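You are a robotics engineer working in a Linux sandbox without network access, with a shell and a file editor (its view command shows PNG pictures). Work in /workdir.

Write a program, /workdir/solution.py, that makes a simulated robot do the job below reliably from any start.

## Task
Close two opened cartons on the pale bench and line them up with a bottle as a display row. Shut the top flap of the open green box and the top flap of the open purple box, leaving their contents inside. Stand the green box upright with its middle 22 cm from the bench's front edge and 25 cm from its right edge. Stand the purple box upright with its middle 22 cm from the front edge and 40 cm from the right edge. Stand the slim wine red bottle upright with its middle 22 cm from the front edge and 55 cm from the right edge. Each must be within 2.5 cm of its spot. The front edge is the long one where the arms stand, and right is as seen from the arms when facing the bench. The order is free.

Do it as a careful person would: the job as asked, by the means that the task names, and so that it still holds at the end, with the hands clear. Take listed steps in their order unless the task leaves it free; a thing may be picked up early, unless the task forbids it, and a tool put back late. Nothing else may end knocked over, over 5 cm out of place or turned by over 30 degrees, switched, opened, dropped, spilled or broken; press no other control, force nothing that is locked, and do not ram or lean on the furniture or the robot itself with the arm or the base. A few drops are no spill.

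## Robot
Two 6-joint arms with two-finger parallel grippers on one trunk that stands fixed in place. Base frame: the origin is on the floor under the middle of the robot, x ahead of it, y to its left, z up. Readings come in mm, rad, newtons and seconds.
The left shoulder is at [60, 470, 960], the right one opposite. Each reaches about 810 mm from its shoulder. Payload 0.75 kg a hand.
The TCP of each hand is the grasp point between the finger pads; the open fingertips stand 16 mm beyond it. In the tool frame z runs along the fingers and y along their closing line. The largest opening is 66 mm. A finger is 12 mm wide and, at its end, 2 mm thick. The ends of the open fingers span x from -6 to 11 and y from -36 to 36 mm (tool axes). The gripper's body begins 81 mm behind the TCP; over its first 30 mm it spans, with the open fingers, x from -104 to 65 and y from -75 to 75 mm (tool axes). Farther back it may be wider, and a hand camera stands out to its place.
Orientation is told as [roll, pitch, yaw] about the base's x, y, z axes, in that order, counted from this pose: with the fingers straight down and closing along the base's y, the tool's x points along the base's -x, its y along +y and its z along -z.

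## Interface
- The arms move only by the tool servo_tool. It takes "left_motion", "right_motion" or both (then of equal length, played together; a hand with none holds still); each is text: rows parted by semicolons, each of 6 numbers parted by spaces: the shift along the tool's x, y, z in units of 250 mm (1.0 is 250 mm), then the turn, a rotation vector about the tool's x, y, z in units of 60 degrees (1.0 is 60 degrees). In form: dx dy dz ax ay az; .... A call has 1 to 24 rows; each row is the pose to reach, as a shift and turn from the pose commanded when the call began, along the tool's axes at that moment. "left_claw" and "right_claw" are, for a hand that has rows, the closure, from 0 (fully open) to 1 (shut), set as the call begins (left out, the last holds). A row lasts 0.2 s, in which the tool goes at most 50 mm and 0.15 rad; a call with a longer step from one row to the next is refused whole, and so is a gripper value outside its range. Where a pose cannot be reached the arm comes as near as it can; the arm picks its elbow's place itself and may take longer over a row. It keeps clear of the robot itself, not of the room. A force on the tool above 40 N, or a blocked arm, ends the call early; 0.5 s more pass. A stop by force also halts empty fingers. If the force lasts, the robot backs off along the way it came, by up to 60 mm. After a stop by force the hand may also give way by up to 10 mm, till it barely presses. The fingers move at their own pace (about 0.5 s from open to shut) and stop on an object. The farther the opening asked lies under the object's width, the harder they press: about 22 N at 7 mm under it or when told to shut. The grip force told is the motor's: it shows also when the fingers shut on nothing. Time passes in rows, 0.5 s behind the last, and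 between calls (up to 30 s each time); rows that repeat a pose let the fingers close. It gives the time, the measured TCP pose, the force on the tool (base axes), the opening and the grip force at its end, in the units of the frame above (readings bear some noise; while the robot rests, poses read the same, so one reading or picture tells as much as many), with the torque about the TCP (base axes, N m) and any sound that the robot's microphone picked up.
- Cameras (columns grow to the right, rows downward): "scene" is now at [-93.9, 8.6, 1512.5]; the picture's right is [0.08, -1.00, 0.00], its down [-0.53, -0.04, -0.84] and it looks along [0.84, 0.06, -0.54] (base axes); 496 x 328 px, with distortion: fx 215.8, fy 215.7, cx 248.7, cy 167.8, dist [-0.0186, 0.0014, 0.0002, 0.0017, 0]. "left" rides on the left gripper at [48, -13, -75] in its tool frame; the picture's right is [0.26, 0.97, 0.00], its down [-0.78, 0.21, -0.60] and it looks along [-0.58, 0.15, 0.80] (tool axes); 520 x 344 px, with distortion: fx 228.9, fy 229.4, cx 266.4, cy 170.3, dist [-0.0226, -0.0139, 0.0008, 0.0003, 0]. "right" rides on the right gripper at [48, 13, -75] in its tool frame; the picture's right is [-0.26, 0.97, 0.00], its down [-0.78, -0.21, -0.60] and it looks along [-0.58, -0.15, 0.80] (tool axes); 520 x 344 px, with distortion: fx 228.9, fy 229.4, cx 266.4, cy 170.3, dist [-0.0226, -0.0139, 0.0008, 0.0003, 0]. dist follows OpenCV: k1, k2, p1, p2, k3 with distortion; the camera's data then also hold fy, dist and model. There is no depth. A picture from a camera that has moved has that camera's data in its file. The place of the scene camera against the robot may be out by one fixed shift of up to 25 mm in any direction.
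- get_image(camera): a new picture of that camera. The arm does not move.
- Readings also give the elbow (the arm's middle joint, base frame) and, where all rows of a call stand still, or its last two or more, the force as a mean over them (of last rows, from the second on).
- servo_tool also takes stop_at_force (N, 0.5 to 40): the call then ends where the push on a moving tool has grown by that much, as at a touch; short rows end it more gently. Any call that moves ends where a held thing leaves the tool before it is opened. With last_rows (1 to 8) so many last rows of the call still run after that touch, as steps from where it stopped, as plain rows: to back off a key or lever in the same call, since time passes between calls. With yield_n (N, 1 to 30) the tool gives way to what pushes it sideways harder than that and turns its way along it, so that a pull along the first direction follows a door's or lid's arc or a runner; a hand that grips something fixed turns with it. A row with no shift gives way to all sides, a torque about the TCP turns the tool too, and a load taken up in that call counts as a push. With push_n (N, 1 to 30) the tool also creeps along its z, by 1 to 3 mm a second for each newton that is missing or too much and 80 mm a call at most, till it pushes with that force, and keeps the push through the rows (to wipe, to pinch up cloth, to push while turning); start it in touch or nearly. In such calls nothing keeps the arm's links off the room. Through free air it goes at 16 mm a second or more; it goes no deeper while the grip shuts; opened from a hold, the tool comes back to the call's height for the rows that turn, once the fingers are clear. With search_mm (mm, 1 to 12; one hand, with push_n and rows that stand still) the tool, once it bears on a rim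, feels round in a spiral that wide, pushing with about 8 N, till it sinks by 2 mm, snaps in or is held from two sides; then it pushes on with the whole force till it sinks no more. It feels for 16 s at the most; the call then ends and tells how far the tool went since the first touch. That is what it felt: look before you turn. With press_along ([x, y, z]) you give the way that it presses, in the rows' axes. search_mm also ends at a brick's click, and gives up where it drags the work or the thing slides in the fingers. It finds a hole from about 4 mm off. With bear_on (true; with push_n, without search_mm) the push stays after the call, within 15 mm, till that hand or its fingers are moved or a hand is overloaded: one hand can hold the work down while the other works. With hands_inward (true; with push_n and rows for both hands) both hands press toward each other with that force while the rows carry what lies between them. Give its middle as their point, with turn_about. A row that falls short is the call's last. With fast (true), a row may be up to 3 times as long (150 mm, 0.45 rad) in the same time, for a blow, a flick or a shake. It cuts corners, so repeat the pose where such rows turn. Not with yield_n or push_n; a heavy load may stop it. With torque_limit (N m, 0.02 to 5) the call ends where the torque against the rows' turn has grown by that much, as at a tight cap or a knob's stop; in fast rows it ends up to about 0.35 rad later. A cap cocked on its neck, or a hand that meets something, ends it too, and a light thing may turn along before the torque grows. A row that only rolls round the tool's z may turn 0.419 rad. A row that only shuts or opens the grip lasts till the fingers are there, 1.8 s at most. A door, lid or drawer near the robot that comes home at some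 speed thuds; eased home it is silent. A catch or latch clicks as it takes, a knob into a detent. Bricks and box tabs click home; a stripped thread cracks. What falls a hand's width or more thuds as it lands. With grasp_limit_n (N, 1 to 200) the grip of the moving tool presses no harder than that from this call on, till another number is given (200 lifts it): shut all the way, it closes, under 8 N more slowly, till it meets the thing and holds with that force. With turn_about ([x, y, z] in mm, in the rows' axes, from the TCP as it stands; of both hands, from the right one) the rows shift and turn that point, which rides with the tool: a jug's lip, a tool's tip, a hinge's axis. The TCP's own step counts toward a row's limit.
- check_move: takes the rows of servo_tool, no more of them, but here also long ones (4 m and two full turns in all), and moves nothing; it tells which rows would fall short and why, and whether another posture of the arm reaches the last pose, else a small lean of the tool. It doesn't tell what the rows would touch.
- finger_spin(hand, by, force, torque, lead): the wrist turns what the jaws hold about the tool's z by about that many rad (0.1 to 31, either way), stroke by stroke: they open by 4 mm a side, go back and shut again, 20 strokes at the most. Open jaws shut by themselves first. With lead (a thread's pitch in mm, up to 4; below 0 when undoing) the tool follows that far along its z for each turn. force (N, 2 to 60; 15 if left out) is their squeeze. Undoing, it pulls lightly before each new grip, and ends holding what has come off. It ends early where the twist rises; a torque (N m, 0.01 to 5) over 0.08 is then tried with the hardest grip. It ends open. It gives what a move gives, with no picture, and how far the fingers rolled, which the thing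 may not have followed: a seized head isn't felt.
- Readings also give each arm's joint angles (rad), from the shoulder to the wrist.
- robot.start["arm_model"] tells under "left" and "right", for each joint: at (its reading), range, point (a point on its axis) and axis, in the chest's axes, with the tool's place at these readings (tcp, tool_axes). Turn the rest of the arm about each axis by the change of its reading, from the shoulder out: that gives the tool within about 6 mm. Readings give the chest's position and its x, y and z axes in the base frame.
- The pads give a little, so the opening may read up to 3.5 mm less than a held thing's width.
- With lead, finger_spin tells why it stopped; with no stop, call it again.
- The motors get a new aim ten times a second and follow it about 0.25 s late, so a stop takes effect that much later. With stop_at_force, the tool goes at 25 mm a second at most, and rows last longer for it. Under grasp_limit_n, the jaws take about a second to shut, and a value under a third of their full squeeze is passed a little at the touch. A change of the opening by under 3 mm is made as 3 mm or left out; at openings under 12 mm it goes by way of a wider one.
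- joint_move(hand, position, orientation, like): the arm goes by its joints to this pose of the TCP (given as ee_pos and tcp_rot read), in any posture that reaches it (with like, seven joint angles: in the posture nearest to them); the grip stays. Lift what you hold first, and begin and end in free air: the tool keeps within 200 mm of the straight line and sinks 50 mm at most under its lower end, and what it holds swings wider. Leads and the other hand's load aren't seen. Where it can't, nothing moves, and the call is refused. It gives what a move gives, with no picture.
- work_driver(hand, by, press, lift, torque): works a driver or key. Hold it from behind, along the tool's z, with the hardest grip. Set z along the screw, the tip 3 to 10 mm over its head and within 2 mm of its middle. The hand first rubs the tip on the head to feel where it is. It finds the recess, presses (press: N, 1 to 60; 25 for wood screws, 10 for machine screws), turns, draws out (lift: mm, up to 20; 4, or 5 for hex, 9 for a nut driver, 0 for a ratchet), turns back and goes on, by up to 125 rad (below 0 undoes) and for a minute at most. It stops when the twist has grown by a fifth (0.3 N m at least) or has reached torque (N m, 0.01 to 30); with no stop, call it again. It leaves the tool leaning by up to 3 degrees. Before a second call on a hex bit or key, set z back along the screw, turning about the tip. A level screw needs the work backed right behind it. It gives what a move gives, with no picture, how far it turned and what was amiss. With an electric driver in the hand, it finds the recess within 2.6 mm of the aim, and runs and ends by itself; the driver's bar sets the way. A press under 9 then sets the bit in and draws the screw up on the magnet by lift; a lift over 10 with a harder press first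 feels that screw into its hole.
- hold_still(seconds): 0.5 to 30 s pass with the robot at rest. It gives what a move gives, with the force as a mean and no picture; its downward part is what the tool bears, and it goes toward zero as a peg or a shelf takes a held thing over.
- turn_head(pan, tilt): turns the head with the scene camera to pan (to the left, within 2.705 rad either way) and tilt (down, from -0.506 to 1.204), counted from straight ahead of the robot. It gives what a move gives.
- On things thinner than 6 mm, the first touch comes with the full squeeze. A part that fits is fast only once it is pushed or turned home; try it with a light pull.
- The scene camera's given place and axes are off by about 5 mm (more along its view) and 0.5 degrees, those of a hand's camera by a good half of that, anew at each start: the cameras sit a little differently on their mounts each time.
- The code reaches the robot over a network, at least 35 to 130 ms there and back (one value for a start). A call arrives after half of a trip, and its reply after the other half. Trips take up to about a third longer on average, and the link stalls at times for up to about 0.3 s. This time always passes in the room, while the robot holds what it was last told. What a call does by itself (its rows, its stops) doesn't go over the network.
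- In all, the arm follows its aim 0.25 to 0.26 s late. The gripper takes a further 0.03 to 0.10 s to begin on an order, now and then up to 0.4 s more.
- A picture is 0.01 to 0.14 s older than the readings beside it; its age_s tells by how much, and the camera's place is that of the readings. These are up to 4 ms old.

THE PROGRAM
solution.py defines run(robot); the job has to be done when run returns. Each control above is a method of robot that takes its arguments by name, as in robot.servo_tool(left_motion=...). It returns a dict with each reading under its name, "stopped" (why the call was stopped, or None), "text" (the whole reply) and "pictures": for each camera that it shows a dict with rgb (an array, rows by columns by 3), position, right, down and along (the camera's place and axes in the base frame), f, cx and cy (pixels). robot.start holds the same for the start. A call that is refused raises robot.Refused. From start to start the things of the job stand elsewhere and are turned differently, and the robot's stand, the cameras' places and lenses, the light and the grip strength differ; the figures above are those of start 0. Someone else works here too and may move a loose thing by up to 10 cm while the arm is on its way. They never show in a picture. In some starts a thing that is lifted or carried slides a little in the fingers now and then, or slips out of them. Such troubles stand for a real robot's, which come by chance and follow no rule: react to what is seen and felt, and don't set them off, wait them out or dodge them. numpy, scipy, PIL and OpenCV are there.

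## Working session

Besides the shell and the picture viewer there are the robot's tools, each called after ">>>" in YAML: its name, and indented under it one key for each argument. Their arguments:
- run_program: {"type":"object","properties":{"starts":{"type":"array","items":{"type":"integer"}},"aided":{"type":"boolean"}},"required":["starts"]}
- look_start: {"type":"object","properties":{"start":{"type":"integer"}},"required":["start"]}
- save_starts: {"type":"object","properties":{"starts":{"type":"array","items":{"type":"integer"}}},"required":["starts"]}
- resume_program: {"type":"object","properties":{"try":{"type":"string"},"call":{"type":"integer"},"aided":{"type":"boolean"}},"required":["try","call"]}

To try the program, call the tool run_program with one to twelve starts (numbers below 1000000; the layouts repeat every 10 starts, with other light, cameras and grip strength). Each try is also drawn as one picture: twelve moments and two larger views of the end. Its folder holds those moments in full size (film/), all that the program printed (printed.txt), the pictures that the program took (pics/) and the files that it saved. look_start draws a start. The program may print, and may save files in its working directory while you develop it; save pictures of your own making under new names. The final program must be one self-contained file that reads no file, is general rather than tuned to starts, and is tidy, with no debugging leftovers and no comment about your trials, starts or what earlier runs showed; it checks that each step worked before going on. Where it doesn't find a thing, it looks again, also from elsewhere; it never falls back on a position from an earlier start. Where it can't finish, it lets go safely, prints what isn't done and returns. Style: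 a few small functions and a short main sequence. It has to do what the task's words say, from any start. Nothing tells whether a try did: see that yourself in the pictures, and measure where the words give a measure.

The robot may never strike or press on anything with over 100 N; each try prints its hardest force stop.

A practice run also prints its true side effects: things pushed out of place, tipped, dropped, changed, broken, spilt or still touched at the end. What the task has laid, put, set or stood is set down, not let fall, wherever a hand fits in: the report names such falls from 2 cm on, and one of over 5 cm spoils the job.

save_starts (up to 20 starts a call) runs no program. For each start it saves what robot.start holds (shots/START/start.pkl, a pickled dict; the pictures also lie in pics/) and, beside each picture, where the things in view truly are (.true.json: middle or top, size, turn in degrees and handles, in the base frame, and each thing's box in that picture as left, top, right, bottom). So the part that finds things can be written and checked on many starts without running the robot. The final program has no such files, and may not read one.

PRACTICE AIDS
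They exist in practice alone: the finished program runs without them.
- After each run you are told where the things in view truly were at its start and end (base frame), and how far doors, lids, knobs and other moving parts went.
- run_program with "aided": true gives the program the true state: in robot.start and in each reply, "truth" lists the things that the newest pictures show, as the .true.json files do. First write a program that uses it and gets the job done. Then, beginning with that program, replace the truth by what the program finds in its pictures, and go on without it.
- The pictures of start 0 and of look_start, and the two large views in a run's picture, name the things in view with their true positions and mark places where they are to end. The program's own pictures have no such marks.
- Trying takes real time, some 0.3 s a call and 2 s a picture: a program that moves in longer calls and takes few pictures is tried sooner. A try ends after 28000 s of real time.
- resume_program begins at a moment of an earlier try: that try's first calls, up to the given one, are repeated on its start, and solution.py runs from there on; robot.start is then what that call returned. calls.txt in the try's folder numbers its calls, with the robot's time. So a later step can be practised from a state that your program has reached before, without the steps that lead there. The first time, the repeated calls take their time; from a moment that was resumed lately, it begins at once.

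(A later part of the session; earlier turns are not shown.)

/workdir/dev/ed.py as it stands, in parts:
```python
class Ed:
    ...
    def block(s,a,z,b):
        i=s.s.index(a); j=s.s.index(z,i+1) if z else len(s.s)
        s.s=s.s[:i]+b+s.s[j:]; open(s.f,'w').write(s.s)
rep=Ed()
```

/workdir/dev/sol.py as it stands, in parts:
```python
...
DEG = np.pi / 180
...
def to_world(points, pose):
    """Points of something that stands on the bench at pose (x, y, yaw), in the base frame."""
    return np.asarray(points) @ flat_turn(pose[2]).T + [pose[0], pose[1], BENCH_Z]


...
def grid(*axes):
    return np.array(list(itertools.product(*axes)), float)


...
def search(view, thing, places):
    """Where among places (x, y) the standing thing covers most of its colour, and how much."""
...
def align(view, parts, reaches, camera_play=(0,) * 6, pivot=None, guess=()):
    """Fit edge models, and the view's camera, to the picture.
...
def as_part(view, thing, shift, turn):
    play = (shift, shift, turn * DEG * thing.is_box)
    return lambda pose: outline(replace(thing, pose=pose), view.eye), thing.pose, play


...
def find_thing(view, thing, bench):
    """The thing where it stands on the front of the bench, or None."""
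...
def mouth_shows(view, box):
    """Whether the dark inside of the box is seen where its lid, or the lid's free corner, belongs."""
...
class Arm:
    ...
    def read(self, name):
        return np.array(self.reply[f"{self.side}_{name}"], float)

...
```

```bash
cd /workdir/dev && sed -n 520,1000p sol.py
```

```text
        path = between([self.pose(), *poses], speed * 0.2)[1:]
        if self.inverse(path)[2].max() > MAX_REACH + 22:
            raise Trouble(f"{self.side} arm: too far to reach")
        self.follow(self.inverse(path)[0], claw, free)

    def unfold(self):
        """Swing from the start posture to the rest pose."""
        self.follow(np.linspace(self.joints(), self.inverse(self.rest[None])[0][0], 20)[1:], claw=0)

    def set_claw(self, closure):
        """Open or shut the fingers while the joints sit unstrained where they are."""
        self.lag.direction = np.zeros(6)
        self.follow(np.tile(self.joints(), (5, 1)), claw=closure, free=False)


# ------------------------------------------------------------------ keeping track

class World:
    """What is known of the bench and the things, and the looking that keeps it true."""

    def __init__(self, robot):
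        self.robot = robot
        self.arms = [Arm(robot, "right"), Arm(robot, "left")]
        self.things = {thing.name: thing for thing in THINGS}
        self.bench = self.last_survey = None
        self.head_shift, self.head_twist = np.zeros(3), np.eye(3)

    def picture(self, camera):
        return self.robot.get_image(camera=camera)["pictures"][camera]

    def scene_view(self):
        view = View(self.picture("scene"))
        view.axes, view.eye = self.head_twist @ view.axes, view.eye + self.head_shift
        return view

    def measure_bench(self, view):
        """Find the bench, and the scene camera's height over it from the things' known sizes."""
        (bench,), _ = align(view, [(lambda _: BENCH_EDGES, find_bench(view), (20, 20, 2 * DEG))], (3, 2))
        things = [find_thing(view, thing, bench) for thing in self.things.values()]
        if None in things:
            raise Trouble("not all three things are seen standing")
        axes, eye = view.axes, view.eye
        parts = [(lambda _: BENCH_EDGES, bench, (40, 40, 2 * DEG))] + [as_part(view, t, 40, 5) for t in things]
        poses, _ = align(view, parts, (3, 3, 2, 2, 2), (0, 0, 16, 0.4 * DEG, 0.4 * DEG, 0))
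        self.bench, self.head_shift, self.head_twist = poses[0], view.eye - eye, view.axes @ axes.T

    def survey(self):
        """Find all things with the scene camera, from other head angles too if need be."""
        for pan, tilt in ((-0.1, 0.72), (0.2, 0.62), (-0.35, 0.8)):
            self.robot.turn_head(pan=pan, tilt=tilt)
            view = self.last_survey = self.scene_view()
            try:
                if self.bench is None:
                    self.measure_bench(view)
                self.things = {name: find_thing(view, thing, self.bench) or replace(thing, pose=None)
                               for name, thing in self.things.items()}
                missing = [name for name, thing in self.things.items() if not thing.pose]
                if not missing:
                    return
                reason = f"not seen standing: {', '.join(missing)}"
            except Trouble as trouble:
                reason = str(trouble)
        raise Trouble(reason)

    def check_unmoved(self, held=None):
        """Raise if a thing's colour and bare bench have changed places since the last survey."""
        view = self.scene_view()
        for name, thing in self.things.items():
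            then, now = self.last_survey.evidence(thing), view.evidence(thing)
            corners = to_world(vertices(thing), thing.pose)
            around = corners[:, None] + grid((-110, 110), (-110, 110), [0])
            coloured = view.covered(corners) & (then > 0.7)
            swapped = (coloured & (now < -0.1)) | (view.covered(around) & (then < -0.3) & (now > 0.9))
            if name != held and swapped.sum() > 0.12 * coloured.sum():
                raise Trouble(f"the {name} has been moved")

    def hand_view(self, arm):
        """A hand camera's picture. The camera's mount is measured against the fingers while they are open."""
        view = View(self.picture(arm.side))
        if arm.load:
            view.axes, view.eye = arm.mount
        else:
            read_axes = arm.read_axes().as_matrix()
            view.axes = read_axes.T @ view.axes
            view.eye = (view.eye - arm.read("ee_pos")) @ read_axes + [0, 0, BENCH_Z]
            align(view, [(lambda _: FINGER_EDGES, (0, 0, 0), (0, 0, 0))], (25, 18, 12, 8, 5, 3, 2),
                  (3, 3, 3, 0.3 * DEG, 0.3 * DEG, 0.3 * DEG))
            for mirror in (1, -1):
                view.hidden[view.covered(FINGER_HULL * [1, mirror, 1] + [0, 0, BENCH_Z])] = 1
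            view.hidden, arm.mount = cv2.dilate(view.hidden, np.ones((9, 9), np.uint8)), (view.axes, view.eye)
        place, axes = arm.true_frame()
        view.axes, view.eye = axes.as_matrix() @ view.axes, place + axes.apply(view.eye - [0, 0, BENCH_Z])
        return view

    def register(self, view, thing, pivot, play):
        """Fit a hand's view to a thing and its surroundings from several guesses, and keep the best."""
        axes, eye, fits = view.axes, view.eye, []
        parts = [as_part(view, thing, 0, 3), (lambda _: BENCH_EDGES, self.bench, (3, 3, 0))]
        parts += [as_part(view, other, 2, 2) for other in self.things.values() if other is not thing]
        for guess in [np.zeros(6), *colour_guesses(view, self.things.values(), play, pivot)]:
            view.axes, view.eye = axes, eye
            poses, matches = align(view, parts, (14, 10, 7, 5, 3, 2, 2), play, pivot, guess)
            fits.append((2 * matches[0] + sum(matches), matches[0], poses[0], view.axes, view.eye))
        _, match, pose, view.axes, view.eye = max(fits, key=lambda fit: fit[0])
        return match, pose

    def sight(self, arm, name, play=(6, 6, 4, 1.2 * DEG, 1.2 * DEG, 1.2 * DEG)):
        """Measure with the hand's camera how the hand truly stands to a thing in front of it."""
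        view, thing, (tcp, tool) = self.hand_view(arm), self.things[name], arm.true_frame()
        axes, eye, pivot = view.axes, view.eye, tcp
        if not arm.calibrated:
            pivot, play = tcp - tool.apply([0, 0, HAND]), (20, 20, 5, 3 * DEG, 3 * DEG, 3 * DEG)
        match, pose = self.register(view, thing, pivot, play)
        change = Rotation.from_matrix(view.axes @ axes.T)
        place = view.eye + change.apply(tcp - eye)
        if match < (0.55 if thing.is_box else 0.45) or (arm.calibrated and np.linalg.norm(place - tcp) > 22):
            raise Trouble(f"the {arm.side} hand does not see the {name} where it stood")
        arm.calibrate(place, change * tool)
        self.things[name] = replace(thing, pose=pose)
        for other in self.arms:
            if not other.calibrated:
                other.offset = arm.offset * [1, 1, 0]
        return view

    def inspect(self, arm, name):
        """Sight a thing from above its top, and see how its flap stands."""
        view, thing = self.sight(arm, name), self.things[name]
        if thing.is_box:
            self.things[name] = replace(thing, is_open=mouth_shows(view, thing))
        return self.things[name]

    def on_bench(self, spot):
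        return tuple(to_world([*spot, 0], self.bench)[:2])

    def undone(self, things):
        return ([f"the {t.name} is not shut" for t in things.values() if t.is_open]
                + [f"the {t.name} is not at its spot" for t in things.values()
                   if not t.pose or distance(t.pose, self.on_bench(t.spot)) > TOLERANCE])


def distance(a, b):
    return np.hypot(a[0] - b[0], a[1] - b[1])


# ------------------------------------------------------------------ planning

def gaps(balls, thing):
    """Distance of each ball from a standing thing, its open flap or pump head included."""
    depth, width, height = thing.size
    blocks = [((0, 0, height / 2), (depth / 2, width / 2 + 1, height / 2))]
    if thing.is_open:
        blocks.append(((0, 0.65 * width, height + 26), (depth / 2, 0.35 * width, 26)))
    elif not thing.is_box:
        blocks.append(((0, 0, height - 8), (33, 33, 8)))
    local = to_local(balls[:, :3], thing.pose)
    return np.min([np.linalg.norm(np.maximum(np.abs(local - middle) - half, 0), axis=1)
                   for middle, half in blocks], axis=0) - balls[:, 3]


def is_clear(arm, poses, obstacles, margin, opening=66):
    path = between(poses, 15)
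    if not arm.reaches(path, 12 - min(margin, 12)):
        return False
    balls = arm.balls(path, opening)
    return all(gaps(balls, thing).min() > margin for thing in obstacles)


def stations(thing, heading):
    """Hand poses on the way to a thing: to look at it, just in front of it, and around it."""
    depth, _, height = thing.size
    ahead = np.array([np.cos(heading), np.sin(heading)])
    return [np.r_[thing.pose[:2] - ahead * back, BENCH_Z + z, heading, GRIP_PITCH]
            for back, z in ((depth / 2 + 75, min(height + 20, 235)), (depth / 2 + 32, thing.grip),
                            (4 * thing.is_box, thing.grip))]


def way_in(arm, look, things, margin):
    """A clear way from the arm's rest to a pose, or None."""
    behind = look - np.r_[50 * np.cos(look[3]), 50 * np.sin(look[3]), 0, 0, 0]
    for room in (margin + 30, margin + 15, margin):
        for via in ([], *([np.r_[p[:2], z, p[3:]]] for z in (1140, 1210) for p in (behind, look))):
            if is_clear(arm, [arm.rest, *via, look], things, room):
                return [*via, look]
    return None


def grip_headings(thing):
    if not thing.is_box:
        return np.array([0, -15, 15, -30, 30, -45, 45, -60, 60]) * DEG
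    square = (thing.pose[2] + np.pi / 2) % np.pi - np.pi / 2
    return square + np.array([0, 6, -6, 11, -11, 15, -15] if thing.size[1] < 50 else [0, 4, -4]) * DEG


def carry_routes(world, start, goal):
    """Ways over the bench from start to goal, as lists of places in between."""
    (u0, v0, _), (u1, v1, _) = to_local([[*start[:2], 0], [*goal[:2], 0]], world.bench)
    lead = np.clip(v1 - v0, -100, 100) * 0.4
    routes = [[], [(u0, v1)], [(u1, v0)]]
    routes += [[(lane, v0 + cut), (lane, v1 - cut)] for lane in (115, 65) for cut in (lead, 0)]
    return [[world.on_bench(spot) for spot in route] for route in routes]


def swept_balls(thing, poses):
    """Balls that cover the footprint of a thing that is carried through the poses."""
    (depth, width, _), path = thing.size, between(poses, 15)
    ends = (depth - width) / 2 * np.c_[np.cos(path[:, 3]), np.sin(path[:, 3])]
    return np.array([(*p, BENCH_Z + 50, 0.6 * width) for side in (-1, 1) for p in path[:, :2] + side * ends])


def plan_carry(world, arm, things, name, goal, margin):
    """Poses with which the arm takes a thing to goal, as (way in, poses while carried), or None."""
    thing, others = things[name], [t for t in things.values() if t.name != name]

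    def access(there, heading):
        poses = stations(there, heading)
        return is_clear(arm, poses, others, margin) and way_in(arm, poses[0], others + [there], margin)

    for heading in grip_headings(thing):
        way = access(thing, heading)
        if way:
            break
    else:
        return None
    first = stations(thing, heading)[2] + LIFT
    for final in world.bench[2] + np.array([0, 6, -6, 12, -12] + [22, -22, 32, -32] * (not thing.is_box)) * DEG:
        placed = replace(thing, pose=(*goal, final))
        last = stations(placed, final)[2] + LIFT
        for route in carry_routes(world, thing.pose, goal) if access(placed, final) else []:
            poses = np.linspace(first, last, len(route) + 2)
            poses[1:-1, :2] = np.reshape(route, (-1, 2))
            load = swept_balls(thing, poses)
            if all(gaps(load, t).min() > margin + 8 for t in others) and is_clear(arm, poses, others, margin):
                return way, poses
    return None


def plan_shut(arm, things, name, margin):
    """Poses with which a fingertip folds a flap over, as (way in, poses of the stroke), or None."""
    box, others = things[name], [t for t in things.values() if t.name != name]
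    depth, width, height = box.size
    square = grip_headings(box)[0]
    front = -np.sign(np.cos(square - box.pose[2]))
    stroke = [(front * (depth / 2 + 35), width / 2 + 55, 10), (front * 8, width / 2 + 55, 5),
              (front * 8, width / 2 + 22, 0.5 * width), (front * 8, 0, 0.55 * width),
              (front * 8, 13 - width / 2, 18)]
    tips = to_world(np.add(stroke, [0, 0, height]), box.pose)
    look = stations(box, square)[0]
    way = way_in(arm, look, things.values(), margin)
    for turn, pitch in itertools.product((0, 15, -15), (40, 30)) if way else ():
        poses = np.c_[tips, np.tile([square + turn * DEG, pitch * DEG], (len(tips), 1))]
        poses[:, :3] -= tool_axes(poses).apply([0, 0, 16])
        around = [look, *poses, poses[-1] - [0, 0, 25, 0, 0], poses[-1] + [0, 0, 25, 0, 0], look]
        if arm.reaches(poses, -2 * margin) and is_clear(arm, around, others, margin, opening=0):
            return way, poses
    return None


def possible_steps(world, things):
    """The steps worth trying, as (name, free place to move it to or None to shut it)."""
    for name, thing in things.items():
        goals = [None] * int(thing.is_open) + [world.on_bench(spot) for spot in [thing.spot, *PARKING]]
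        for goal in goals:
            if goal and distance(goal, thing.pose) <= TOLERANCE:
                continue
            if goal and any(distance(goal, t.pose) < 75 for t in things.values() if t is not thing):
                continue
            yield name, goal


def next_step(world, margin):
    """First of the fewest steps that finish the job: (arm, name, goal or None to shut it, way in)."""
    queue, tried, count = [], set(), itertools.count()

    def expand(things, depth, first):
        for name, goal in possible_steps(world, things):
            change = {"pose": (*goal, world.bench[2])} if goal else {"is_open": False}
            after = {**things, name: replace(things[name], **change)}
            heapq.heappush(queue, (depth + 1.2 * len(world.undone(after)), next(count),
                                   depth, things, name, goal, after, first))

    expand(world.things, 1, None)
    for _ in range(600):
        if not queue:
            break
        _, _, depth, things, name, goal, after, first = heapq.heappop(queue)
        if tuple(after.values()) in tried:
            continue
        for arm in sorted(world.arms, key=lambda a: distance(a.shoulder, goal or things[name].pose)):
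            plan = (plan_carry(world, arm, things, name, goal, margin) if goal
                    else plan_shut(arm, things, name, margin))
            if plan:
                step = first or (arm, name, goal, plan[0])
                if not world.undone(after):
                    return step
                tried.add(tuple(after.values()))
                expand(after, depth + 1, step)
                break
    return None


# ------------------------------------------------------------------ doing

def planned_poses(planner, *arguments):
    """The poses that a planner gives, with a smaller margin if room is short."""
    plan = planner(*arguments, margin=10) or planner(*arguments, margin=4)
    if not plan:
        raise Trouble("no room for the hand")
    return plan[1]


def press_down(arm, pose):
    """Lower the hand slowly toward pose and on, till what is under it stops it."""
    arm.move(pose + [0, 0, 4, 0, 0], speed=15, free=False)
    for beyond in (6, 13, 20, 26):
        if arm.read("ft_force")[2] > 12:
            return
        height = arm.pose()[2]
        path = np.linspace(pose - [0, 0, beyond - 6, 0, 0], pose - [0, 0, beyond, 0, 0], 3)
        arm.follow(arm.inverse(path)[0], free=False)
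        if height - 1.5 < arm.pose()[2] < pose[2] + 6 and beyond > 6:
            return


def shut(world, arm, name):
    """Fold a flap over with the shut fingers, press it home and see that it stays down."""
    look, stroke = arm.pose(), planned_poses(plan_shut, arm, world.things, name)
    arm.move(stroke[0], speed=80, claw=1)
    arm.move(stroke[1], speed=60)
    world.check_unmoved()
    for pose in stroke[2:]:
        arm.move(pose, speed=35)
    press_down(arm, stroke[-1] - [0, 0, 18, 0, 0])
    arm.move(stroke[-1] + [0, 0, 18, 0, 0], speed=50)
    arm.move(look, speed=80)
    arm.set_claw(0)
    if world.inspect(arm, name).is_open:
        raise Trouble(f"the flap of the {name} is still up")


def reach_around(world, arm, name, heading):
    """Bring the open fingers round a thing, sighting it once more from close by."""
    _, near, around = stations(world.things[name], heading)
    arm.move(near + (near - around) * 0.4, near, speed=60)
    world.sight(arm, name, (3, 3, 0, 0.5 * DEG, 0, 0.5 * DEG))
    for pose in np.linspace(near, around, 5)[[1, 2, 4]]:
        arm.move(pose, speed=35)


def in_hand(arm, thing):
    """The thing as it stands between the fingers."""
    x, y, _, heading, _ = arm.pose()
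    return replace(thing, pose=(*to_world([4 * thing.is_box, 0, 0], (x, y, heading))[:2], heading))


def pick_up(world, arm, name, pose):
    """Grip the thing between the fingers and lift it to pose. Gives a test of whether it has slipped."""
    arm.set_claw(1)
    thing = in_hand(arm, world.things[name])
    if not thing.size[1] - 14 < arm.read("opening") < thing.size[1] + 6:
        raise Trouble(f"the {name} is not in the fingers")
    arm.load = thing.weight
    gripped = world.hand_view(arm)
    arm.move(pose, speed=30)
    return lambda: has_slipped(gripped, world.hand_view(arm), thing)


def set_down(arm, pose):
    """Lower the held thing till the bench bears it, relax the arm and let go."""
    press_down(arm, pose)
    arm.load = 0.0
    arm.set_claw(1)
    arm.set_claw(0)


def carry(world, arm, name, goal):
    """Take a thing to goal in short moves, watching after each that it is still well held."""
    path = between(planned_poses(plan_carry, world, arm, world.things, name, goal), 55)
    reach_around(world, arm, name, path[0][3])
    try:
        slipped = pick_up(world, arm, name, path[0])
        world.check_unmoved(held=name)
        for last, pose in zip([path[0], *path], path):
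            arm.move(pose, speed=60)
            if slipped():
                print(f"The {name} has slid in the fingers; gripping it anew.")
                over_foot = pose + 0.12 * (last - pose)     # a foot that touches the bench trails behind
                set_down(arm, over_foot - LIFT)
                arm.move(over_foot - LIFT, speed=30, free=False)
                slipped = pick_up(world, arm, name, over_foot)
        set_down(arm, path[-1] - LIFT)
    finally:
        world.things[name] = in_hand(arm, world.things[name])
    look, near, _ = stations(world.things[name], arm.pose()[3])
    arm.move(np.r_[near[:2], arm.pose()[2:]], speed=40)
    arm.move(look, speed=80)


def withdraw(world, arm, name):
    """Set down what the hand holds, back away from the things and return to rest."""
    if arm.load and arm.read("opening") > 20:
        set_down(arm, np.r_[arm.pose()[:2], BENCH_Z + world.things[name].grip, arm.pose()[3:]])
    arm.load = 0.0
    here = arm.pose()
    back = np.r_[-np.cos(here[3]), -np.sin(here[3]), 0, 0, 0]
    if here[4] > 24 * DEG:
        here = here + [0, 0, 30, 0, 0]
        arm.move(here, speed=40)
    elif arm.read("opening") < 60:
        arm.set_claw(0)
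    for margin, length in itertools.product((12, 0), (0, 50, 90, 130)):
        way = way_in(arm, here + back * length, world.things.values(), margin)
        if way:
            break
    else:
        length, way = 90, [np.r_[(here + back * 90)[:2], 1210, here[3:]], here + back * 90]
    if length:
        arm.move(way[-1], speed=40)
    arm.move(*way[-2::-1], arm.rest, claw=0)


def do_step(world, arm, name, goal, way):
    """Move a thing to goal, or shut it if there is none, and clear the hand away whatever happens."""
    try:
        arm.move(*way, claw=0)
        world.check_unmoved()
        thing = world.inspect(arm, name)
        if goal:
            carry(world, arm, name, goal)
        elif thing.is_open:
            shut(world, arm, name)
    except Trouble as trouble:
        print(f"Trying again: {trouble}")
    for _ in range(3):
        with suppress(Trouble):
            return withdraw(world, arm, name)
    arm.set_claw(0)
    raise Trouble(f"the {arm.side} arm has let go but cannot withdraw")


def run(robot):
    world = World(robot)
    try:
        for arm in world.arms:
            arm.unfold()
        world.survey()
        for _ in range(MAX_STEPS):
            if not world.undone(world.things):
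                break
            step = next_step(world, 12) or next_step(world, 5)
            if not step:
                raise Trouble("no safe way to go on")
            do_step(world, *step)
            world.survey()
    except (Trouble, robot.Refused) as trouble:
        print(f"Stopped: {trouble}")
    print("; ".join(world.undone(world.things)) or "Both boxes are shut and the row stands.")
```

```bash
cd /workdir/dev && cat ed.py && cat t30.py && cat t15.py && cat t8.py && cat hook.py
```

```text
class Ed:
    def __init__(s,f='/workdir/dev/sol.py'): s.f=f; s.s=open(f).read()
    def __call__(s,a,b):
        assert s.s.count(a)==1,(s.s.count(a),a)
        s.s=s.s.replace(a,b); open(s.f,'w').write(s.s)
    def block(s,a,z,b):
        i=s.s.index(a); j=s.s.index(z,i+1) if z else len(s.s)
        s.s=s.s[:i]+b+s.s[j:]; open(s.f,'w').write(s.s)
rep=Ed()
import sys
from draw import *
np.set_printoptions(precision=1,suppress=True,linewidth=200)
s=[s for s in pickle.load(open('../runs/015_start4433/states.pkl','rb')) if s['kind']=='survey'][-1]
w=restore(s); print(w.things['purple box'].pose)
A=sol.align
def al(v,parts,*a):
    r=A(v,parts,*a)
    if parts[0][1][1]<-250: print(to_local([*parts[0][1][:2],0],w.bench)[:2],round(parts[0][1][2]/DEG),'->',to_local([*r[0][0][:2],0],w.bench)[:2],round(r[0][0][2]/DEG),round(r[1][0],2))
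    return r
sol.align=al
w.survey(); v=w.V[-1]
a=overlay(v,w,6)[560:1150,1600:2200]
w.things['purple box']=replace(w.things['purple box'],pose=(*w.on_bench((222,104)),0.0))
b=overlay(v,w,6)[560:1150,1600:2200]
e=cv2.resize(np.uint8(np.clip(v.evidence(w.things['purple box'])*180+75,0,255)),None,fx=6,fy=6,interpolation=0)[560:1150,1600:2200]
sheet([a,b,np.dstack([e]*3)],3)
import sys,glob
from draw import *
np.set_printoptions(precision=1,suppress=True,linewidth=200)
E=[]
for d in sys.argv[1:]:
    for s in pickle.load(open(f'{d}/states.pkl','rb')):
        if s['kind']=='survey' and 'pic' in s:
            w=restore(s)
            try: w.survey()
            except Trouble as e: print(d,s['n'],e); continue
            for k,(n,t) in enumerate(w.things.items()):
                e=np.r_[to_local([*t.pose[:2],0],w.bench)[:2],t.pose[2]/DEG]-true_uv(s,n)
                if n=='bottle': e[2]=0
                E.append([k,*e])
                if np.abs(e[:2]-[2.5,2]).max()>5 or abs(e[2])>6: print(d,s['n'],n,e)
E=np.array(E)
for k in range(3): print(k,(E[:,0]==k).sum(),E[E[:,0]==k,1:].mean(0),E[E[:,0]==k,1:].std(0))
import sys,pickle,json,time
from sol import *
import sol
np.set_printoptions(precision=1,suppress=True,linewidth=200)
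class Fake:
    Refused=ValueError
    def __init__(s,i): s.start=pickle.load(open(f'../shots/{i}/start.pkl','rb'))
    def turn_head(s,**k): pass
    def get_image(s,camera): return s.start
for i in map(int,sys.argv[2:]) if sys.argv[2:] else range(20):
    w=World(Fake(i)); t0=time.time()
    T={t['name']:t for t in json.load(open(f'../shots/{i}/pics/000_scene.true.json'))['things']}
    b=np.array(T['bench front strip']['top'][:2])-[130,750]
    t=T['locked wine red rinse bottle']; a=t['yaw']*DEG; t['centre'][:2]=t['centre'][:2]+5*np.array([-np.sin(a),np.cos(a)])
    try: w.survey()
    except Trouble as e: print(i,e); continue
    s=f"{i} bench {np.array(w.bench[:2])-b} {w.bench[2]/DEG:.1f} dz {w.head_shift[2]:.1f}"
    for t,n in zip(w.things.values(),['sage green hair oil box','plum shampoo box','locked wine red rinse bottle']):
        s+=f" | {to_local([*t.pose[:2],0],w.bench)[:2]-(T[n]['centre'][:2]-b)} {t.pose[2]/DEG:.1f}"
    print(s,round(time.time()-t0,1))
    if sys.argv[1]=='plan':
        s=''
        while w.undone(w.things):
            st=next_step(w,12)
            if not st: s+=' NONE'; break
            a,n,g,way=st
            if g: p=plan_carry(w,a,w.things,n,g,12)[1]; s+=f" {a.side[0]}:{n[0]}->{to_local([*g,0],w.bench)[:2].round()} h{p[0][3]/DEG:.0f},{p[-1][3]/DEG:.0f} r{len(p)};"
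            else: s+=f" {a.side[0]}:shut {n[0]};"
            w.things[n]=replace(w.things[n],**({'pose':(*g,p[-1][3])} if g else {'is_open':False}))
        print('   ',s,round(time.time()-t0,1))


# ======== development wrapper
import pickle, time, traceback
np.set_printoptions(precision=1, suppress=True, linewidth=200)
_LOG=[]; _SEEN={}; _TRUE={}
def _truth(r):
    T=r.get('truth') or []; T=T['things'] if isinstance(T,dict) else T; s=''
    for t in T:
        if 'strip' in t['name']: _TRUE['bench']=(t['top'][0]-130,t['top'][1]-750)
        if t['name'].replace(' flap','') in('plum shampoo box','sage green hair oil box','locked wine red rinse bottle'):
            k={'sage':'green box','plum':'purple box','locked':'bottle'}[t['name'].split()[0]]
            if 'now' in t: k+=' flap'; _TRUE[k]=t['now']; d=f"{k[0]}flap {round(t['now'])}"
            else: _TRUE[k]=(*(t['centre'][:2]+5*(k=='bottle')*np.array([-np.sin(t['yaw']*DEG),np.cos(t['yaw']*DEG)])),t.get('yaw'),t['foot_top_z'][0]-860,t.get('tilt')); d=k[0]+str([int(v) for v in _TRUE[k]]).replace(' ','')
            if _SEEN.get(k)!=d: s+=' |'+d
            _SEEN[k]=d
    return s
class _Proxy:
    def __init__(s,r): s.r=r; s.start=r.start; s.Refused=r.Refused; s.n=0; _LOG.append(('start',{},dict(r.start))); print('start',_truth(r.start))
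    def __getattr__(s,name):
        def f(**kw):
            s.n+=1
            try: r=getattr(s.r,name)(**kw)
            except s.Refused as e: print('REFUSED',name,e); _LOG.append((name,kw,None)); raise
            _LOG.append((name,kw,dict(r))); t=f"  [{s.n}] {name[:5]} {kw.get('camera','')}"
            for h in('left','right'):
                if h+'_motion' in kw or kw.get('hand')==h:
                    t+=f"{h[0]} t={r['t']:.0f} {np.array(r[h+'_ee_pos']).round().astype(int)} F={np.linalg.norm(r[h+'_ft_force']):.0f}/{r[h+'_ft_force'][2]:.0f} o={r[h+'_opening']:.0f}"
            for l in r['text'].split('\n'):
                if not l.startswith(('t:','left_','right_','chest','head','taken','left joints','right joints')): t+=' <<'+l+'>>'
            print(t+_truth(r)); return {k:v for k,v in r.items() if k!='truth'}
        return f
def _wrap(owner,name,after=None,before=None):
    f=getattr(owner,name) if owner else globals()[name]
    def g(*a,**k):
        if before: before(*a,**k)
        t=time.process_time(); r=f(*a,**k)
        if after: after(r,time.process_time()-t,*a,**k)
        return r
    if owner: setattr(owner,name,g)
    else: globals()[name]=g
def _survey(r,dt,w):
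    s=f'SURVEY bench {np.array(w.bench)*[1,1,1/DEG]} dz {w.head_shift[2]:.1f}'
    for t in w.things.values():
        uv=to_local([*t.pose[:2],0],w.bench)[:2]; s+=f' | {t.name[0]} {uv} y{t.pose[2]/DEG:.0f}'+(' open' if t.is_open else '')
        if t.name in _TRUE: s+=f' e{uv-np.subtract(_TRUE[t.name][:2],_TRUE["bench"])}'
    print(s)
_M=[]
_wrap(None,'align',lambda r,dt,*a,**k:_M.append(np.round(r[1],2).tolist()))
_wrap(None,'search',lambda r,dt,*a,**k:_M.append(round(float(r[1]),2)))
_wrap(World,'survey',_survey)
_wrap(Arm,'calibrate',None,lambda a,p,r:print('MISS',p-a.true_frame()[0],(r*a.true_frame()[1].inv()).as_rotvec()/DEG,end=' '))
_wrap(World,'sight',lambda r,dt,w,arm,name,*a:print('SIGHT',arm.side,name,'off',arm.offset,'bias',arm.bias/DEG,f'yaw {w.things[name].pose[2]/DEG:.1f} cpu {dt:.1f}',_M[:1],max((m for m in _M[1:] if len(m)>1),key=lambda m:2*m[0]+sum(m))),lambda *a:_M.clear())
_wrap(World,'inspect',lambda r,dt,w,arm,name:r.is_box and print('FLAP',name,120*r.is_open,'true',_TRUE.get(name+' flap')))
_wrap(None,'next_step',lambda r,dt,*a:print('STEP',r and (r[0].side,r[1],r[2] and np.array(r[2]),len(r[3])),f'cpu {dt:.1f}'))
_wrap(Arm,'move',lambda r,dt,arm,*p,**k:print('      err',(arm.pose()-p[-1])*[1,1,1,1/DEG,1/DEG]))
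_run=run
def run(robot):
    try: _run(_Proxy(robot))
    finally:
        if not getattr(robot,'replay',False) is True: pickle.dump(_LOG,open('log.pkl','wb'))
        print(' '*3200)
```

```bash
cd /workdir/dev && export OMP_NUM_THREADS=1 && python3 - <<'E'
from ed import rep
rep.block('def find_thing(','def mouth_shows(','''def find_thing(view, thing, bench):
    """The thing where it stands on the front of the bench, or None."""
    places = to_world(grid(range(20, 380, 6), range(20, 1000, 6), [0]), bench)[:, :2]
    rough, score = search(view, thing, places)
    if score < 0.3:
        return None
    turns = np.array([0, -15, 15, -30, 30] if thing.is_box else [0]) * DEG
    fits = []
    for guess in [thing.pose or rough, *(rough + grid((0, -16, 12), (0, -14, 14), turns))]:
        (pose,), (match,) = align(view, [as_part(view, replace(thing, pose=guess), 20, 10)], (5, 3, 2, 2))
        fits.append((match - 0.1 * abs(pose[2] - rough[2]), pose))
    match, pose = max(fits)
    return replace(thing, pose=pose) if match > 0.6 else None


''')
rep('''    return replace(thing, pose=(*places[good].mean(0), yaw)), scores.max()''','''    return (*places[good].mean(0), yaw), scores.max()''')
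rep('''    """Where among places (x, y) the standing thing covers most of its colour, and how much."""''','''    """The pose among places (x, y) in which the standing thing covers most of its colour, and how much."""''')
E
grep -n "search(" sol.py; awk 'length>112' sol.py; (time python3 t8.py no) 2>&1 | tail -25; ls -d ../runs/01[2-5]* | wc -l; time python3 t15.py ../runs/015*/ ../runs/013*/
```

```text
196:def search(view, thing, places):
291:    rough, score = search(view, thing, places)
0 bench [14.   7.2] -0.3 dz -2.7 | [ 1.9 -0. ] -0.2 | [1.8 0. ] -0.2 | [0.4 0.4] 0.0 7.1
1 bench [13.6 -6.5] -1.2 dz 4.2 | [0.5 1.8] -1.5 | [1.7 0. ] -1.5 | [3.2 4.4] 0.0 6.0
2 bench [  9.1 -21.1] -0.1 dz 8.2 | [0.5 2.7] -0.3 | [1.6 1.5] -0.2 | [2.7 5.3] 0.0 5.7
3 bench [-12.3 -15.3] 0.3 dz -0.5 | [0.3 2.5] -0.5 | [1.8 2.1] 0.1 | [0.6 3.3] 0.0 7.7
4 bench [ 7.2 15.4] 0.0 dz -1.7 | [1.9 0.2] -0.1 | [ 2.2 -0.8] -0.6 | [0.6 0.7] 0.0 8.3
5 bench [16.8 16.3] -0.0 dz -1.1 | [0.5 0.7] -0.5 | [ 2.4 -0.2] -0.1 | [1.7 2.1] 0.0 5.4
6 bench [14.1 10.4] 0.3 dz -10.0 | [-0.2  0. ] 0.2 | [ 0.9 -0.3] -0.1 | [-0.1 -0.3] 0.0 6.4
7 bench [  6.5 -12.2] -0.0 dz 5.8 | [1.  6.2] -0.3 | [3.1 4.9] 0.2 | [1.8 7.7] 0.0 6.2
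8 bench [ 3.6 19.5] 0.5 dz -1.5 | [0.3 1. ] 0.0 | [1.2 0.1] -0.3 | [1.4 2.8] 0.0 6.5
9 bench [11.7 -5.6] -0.1 dz -1.2 | [3. 3.] 0.2 | [2.  0.9] -1.2 | [2.1 2.9] 0.0 6.9
10 bench [ 18.7 -11.4] -0.2 dz 7.2 | [1.9 1.9] -1.4 | [2.3 2. ] 0.0 | [0.6 2.9] 0.0 6.6
11 bench [10.6 17.6] 0.2 dz 1.9 | [-0.7  0.1] -0.3 | [ 1.3 -0.8] -0.4 | [1.2 1.4] 0.0 6.8
12 bench [ 15.3 -10.9] -0.0 dz -0.4 | [1.2 4.8] -0.0 | [2.8 3.3] -0.3 | [2.7 7.4] 0.0 6.5
13 bench [  4.9 -14.3] 0.4 dz -1.4 | [0.2 3.1] 0.1 | [1.2 2.8] 0.1 | [-0.1  3. ] 0.0 7.9
14 bench [ 9.9 -2.1] -0.1 dz -4.1 | [3.5 3.7] -0.3 | [2.2 2.5] -0.4 | [1.  4.9] 0.0 5.7
15 bench [ 2.8 15.5] -0.0 dz -10.0 | [-2.2 -1.6] -0.1 | [ 0.8 -0.7] 0.1 | [-0.7 -1.5] 0.0 5.1
16 bench [-10.2  13.2] -0.1 dz 2.2 | [-0.4  0.1] -0.4 | [1.3 0. ] -0.2 | [0.6 0.2] 0.0 4.9
17 bench [17.3 19.3] 0.3 dz 1.1 | [-0.3  2.2] -0.3 | [1.  1.8] -0.1 | [0.3 3. ] 0.0 5.0
18 bench [ 20.9 -19.3] -0.3 dz -0.8 | [2.7 3.3] -0.2 | [3.5 1.9] -0.6 | [3.9 6.3] 0.0 5.1
19 bench [-8.3  5.6] -0.2 dz 9.9 | [1.4 0.4] -1.1 | [ 2.3 -0.1] -0.3 | [1.2 1.2] 0.0 7.5

real	2m8.285s
user	2m1.504s
sys	0m6.446s
29
0 64 [ 1.7  1.5 -0.2] [0.9 1.3 1.3]
1 64 [ 2.3  1.  -0.3] [0.9 1.  0.7]
2 64 [1.5 2.9 0. ] [1.  1.2 0. ]
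real	3m48.099s
user	3m36.158s
sys	0m11.608s
```

```bash
cd /workdir/dev && cp sol.py sol_016.py && cp sol.py ../solution.py && python3 -m pyflakes ../solution.py; python3 -c "import ast;ast.parse(open('../solution.py').read())"
```

```text
python3.13: No module named pyflakes
```

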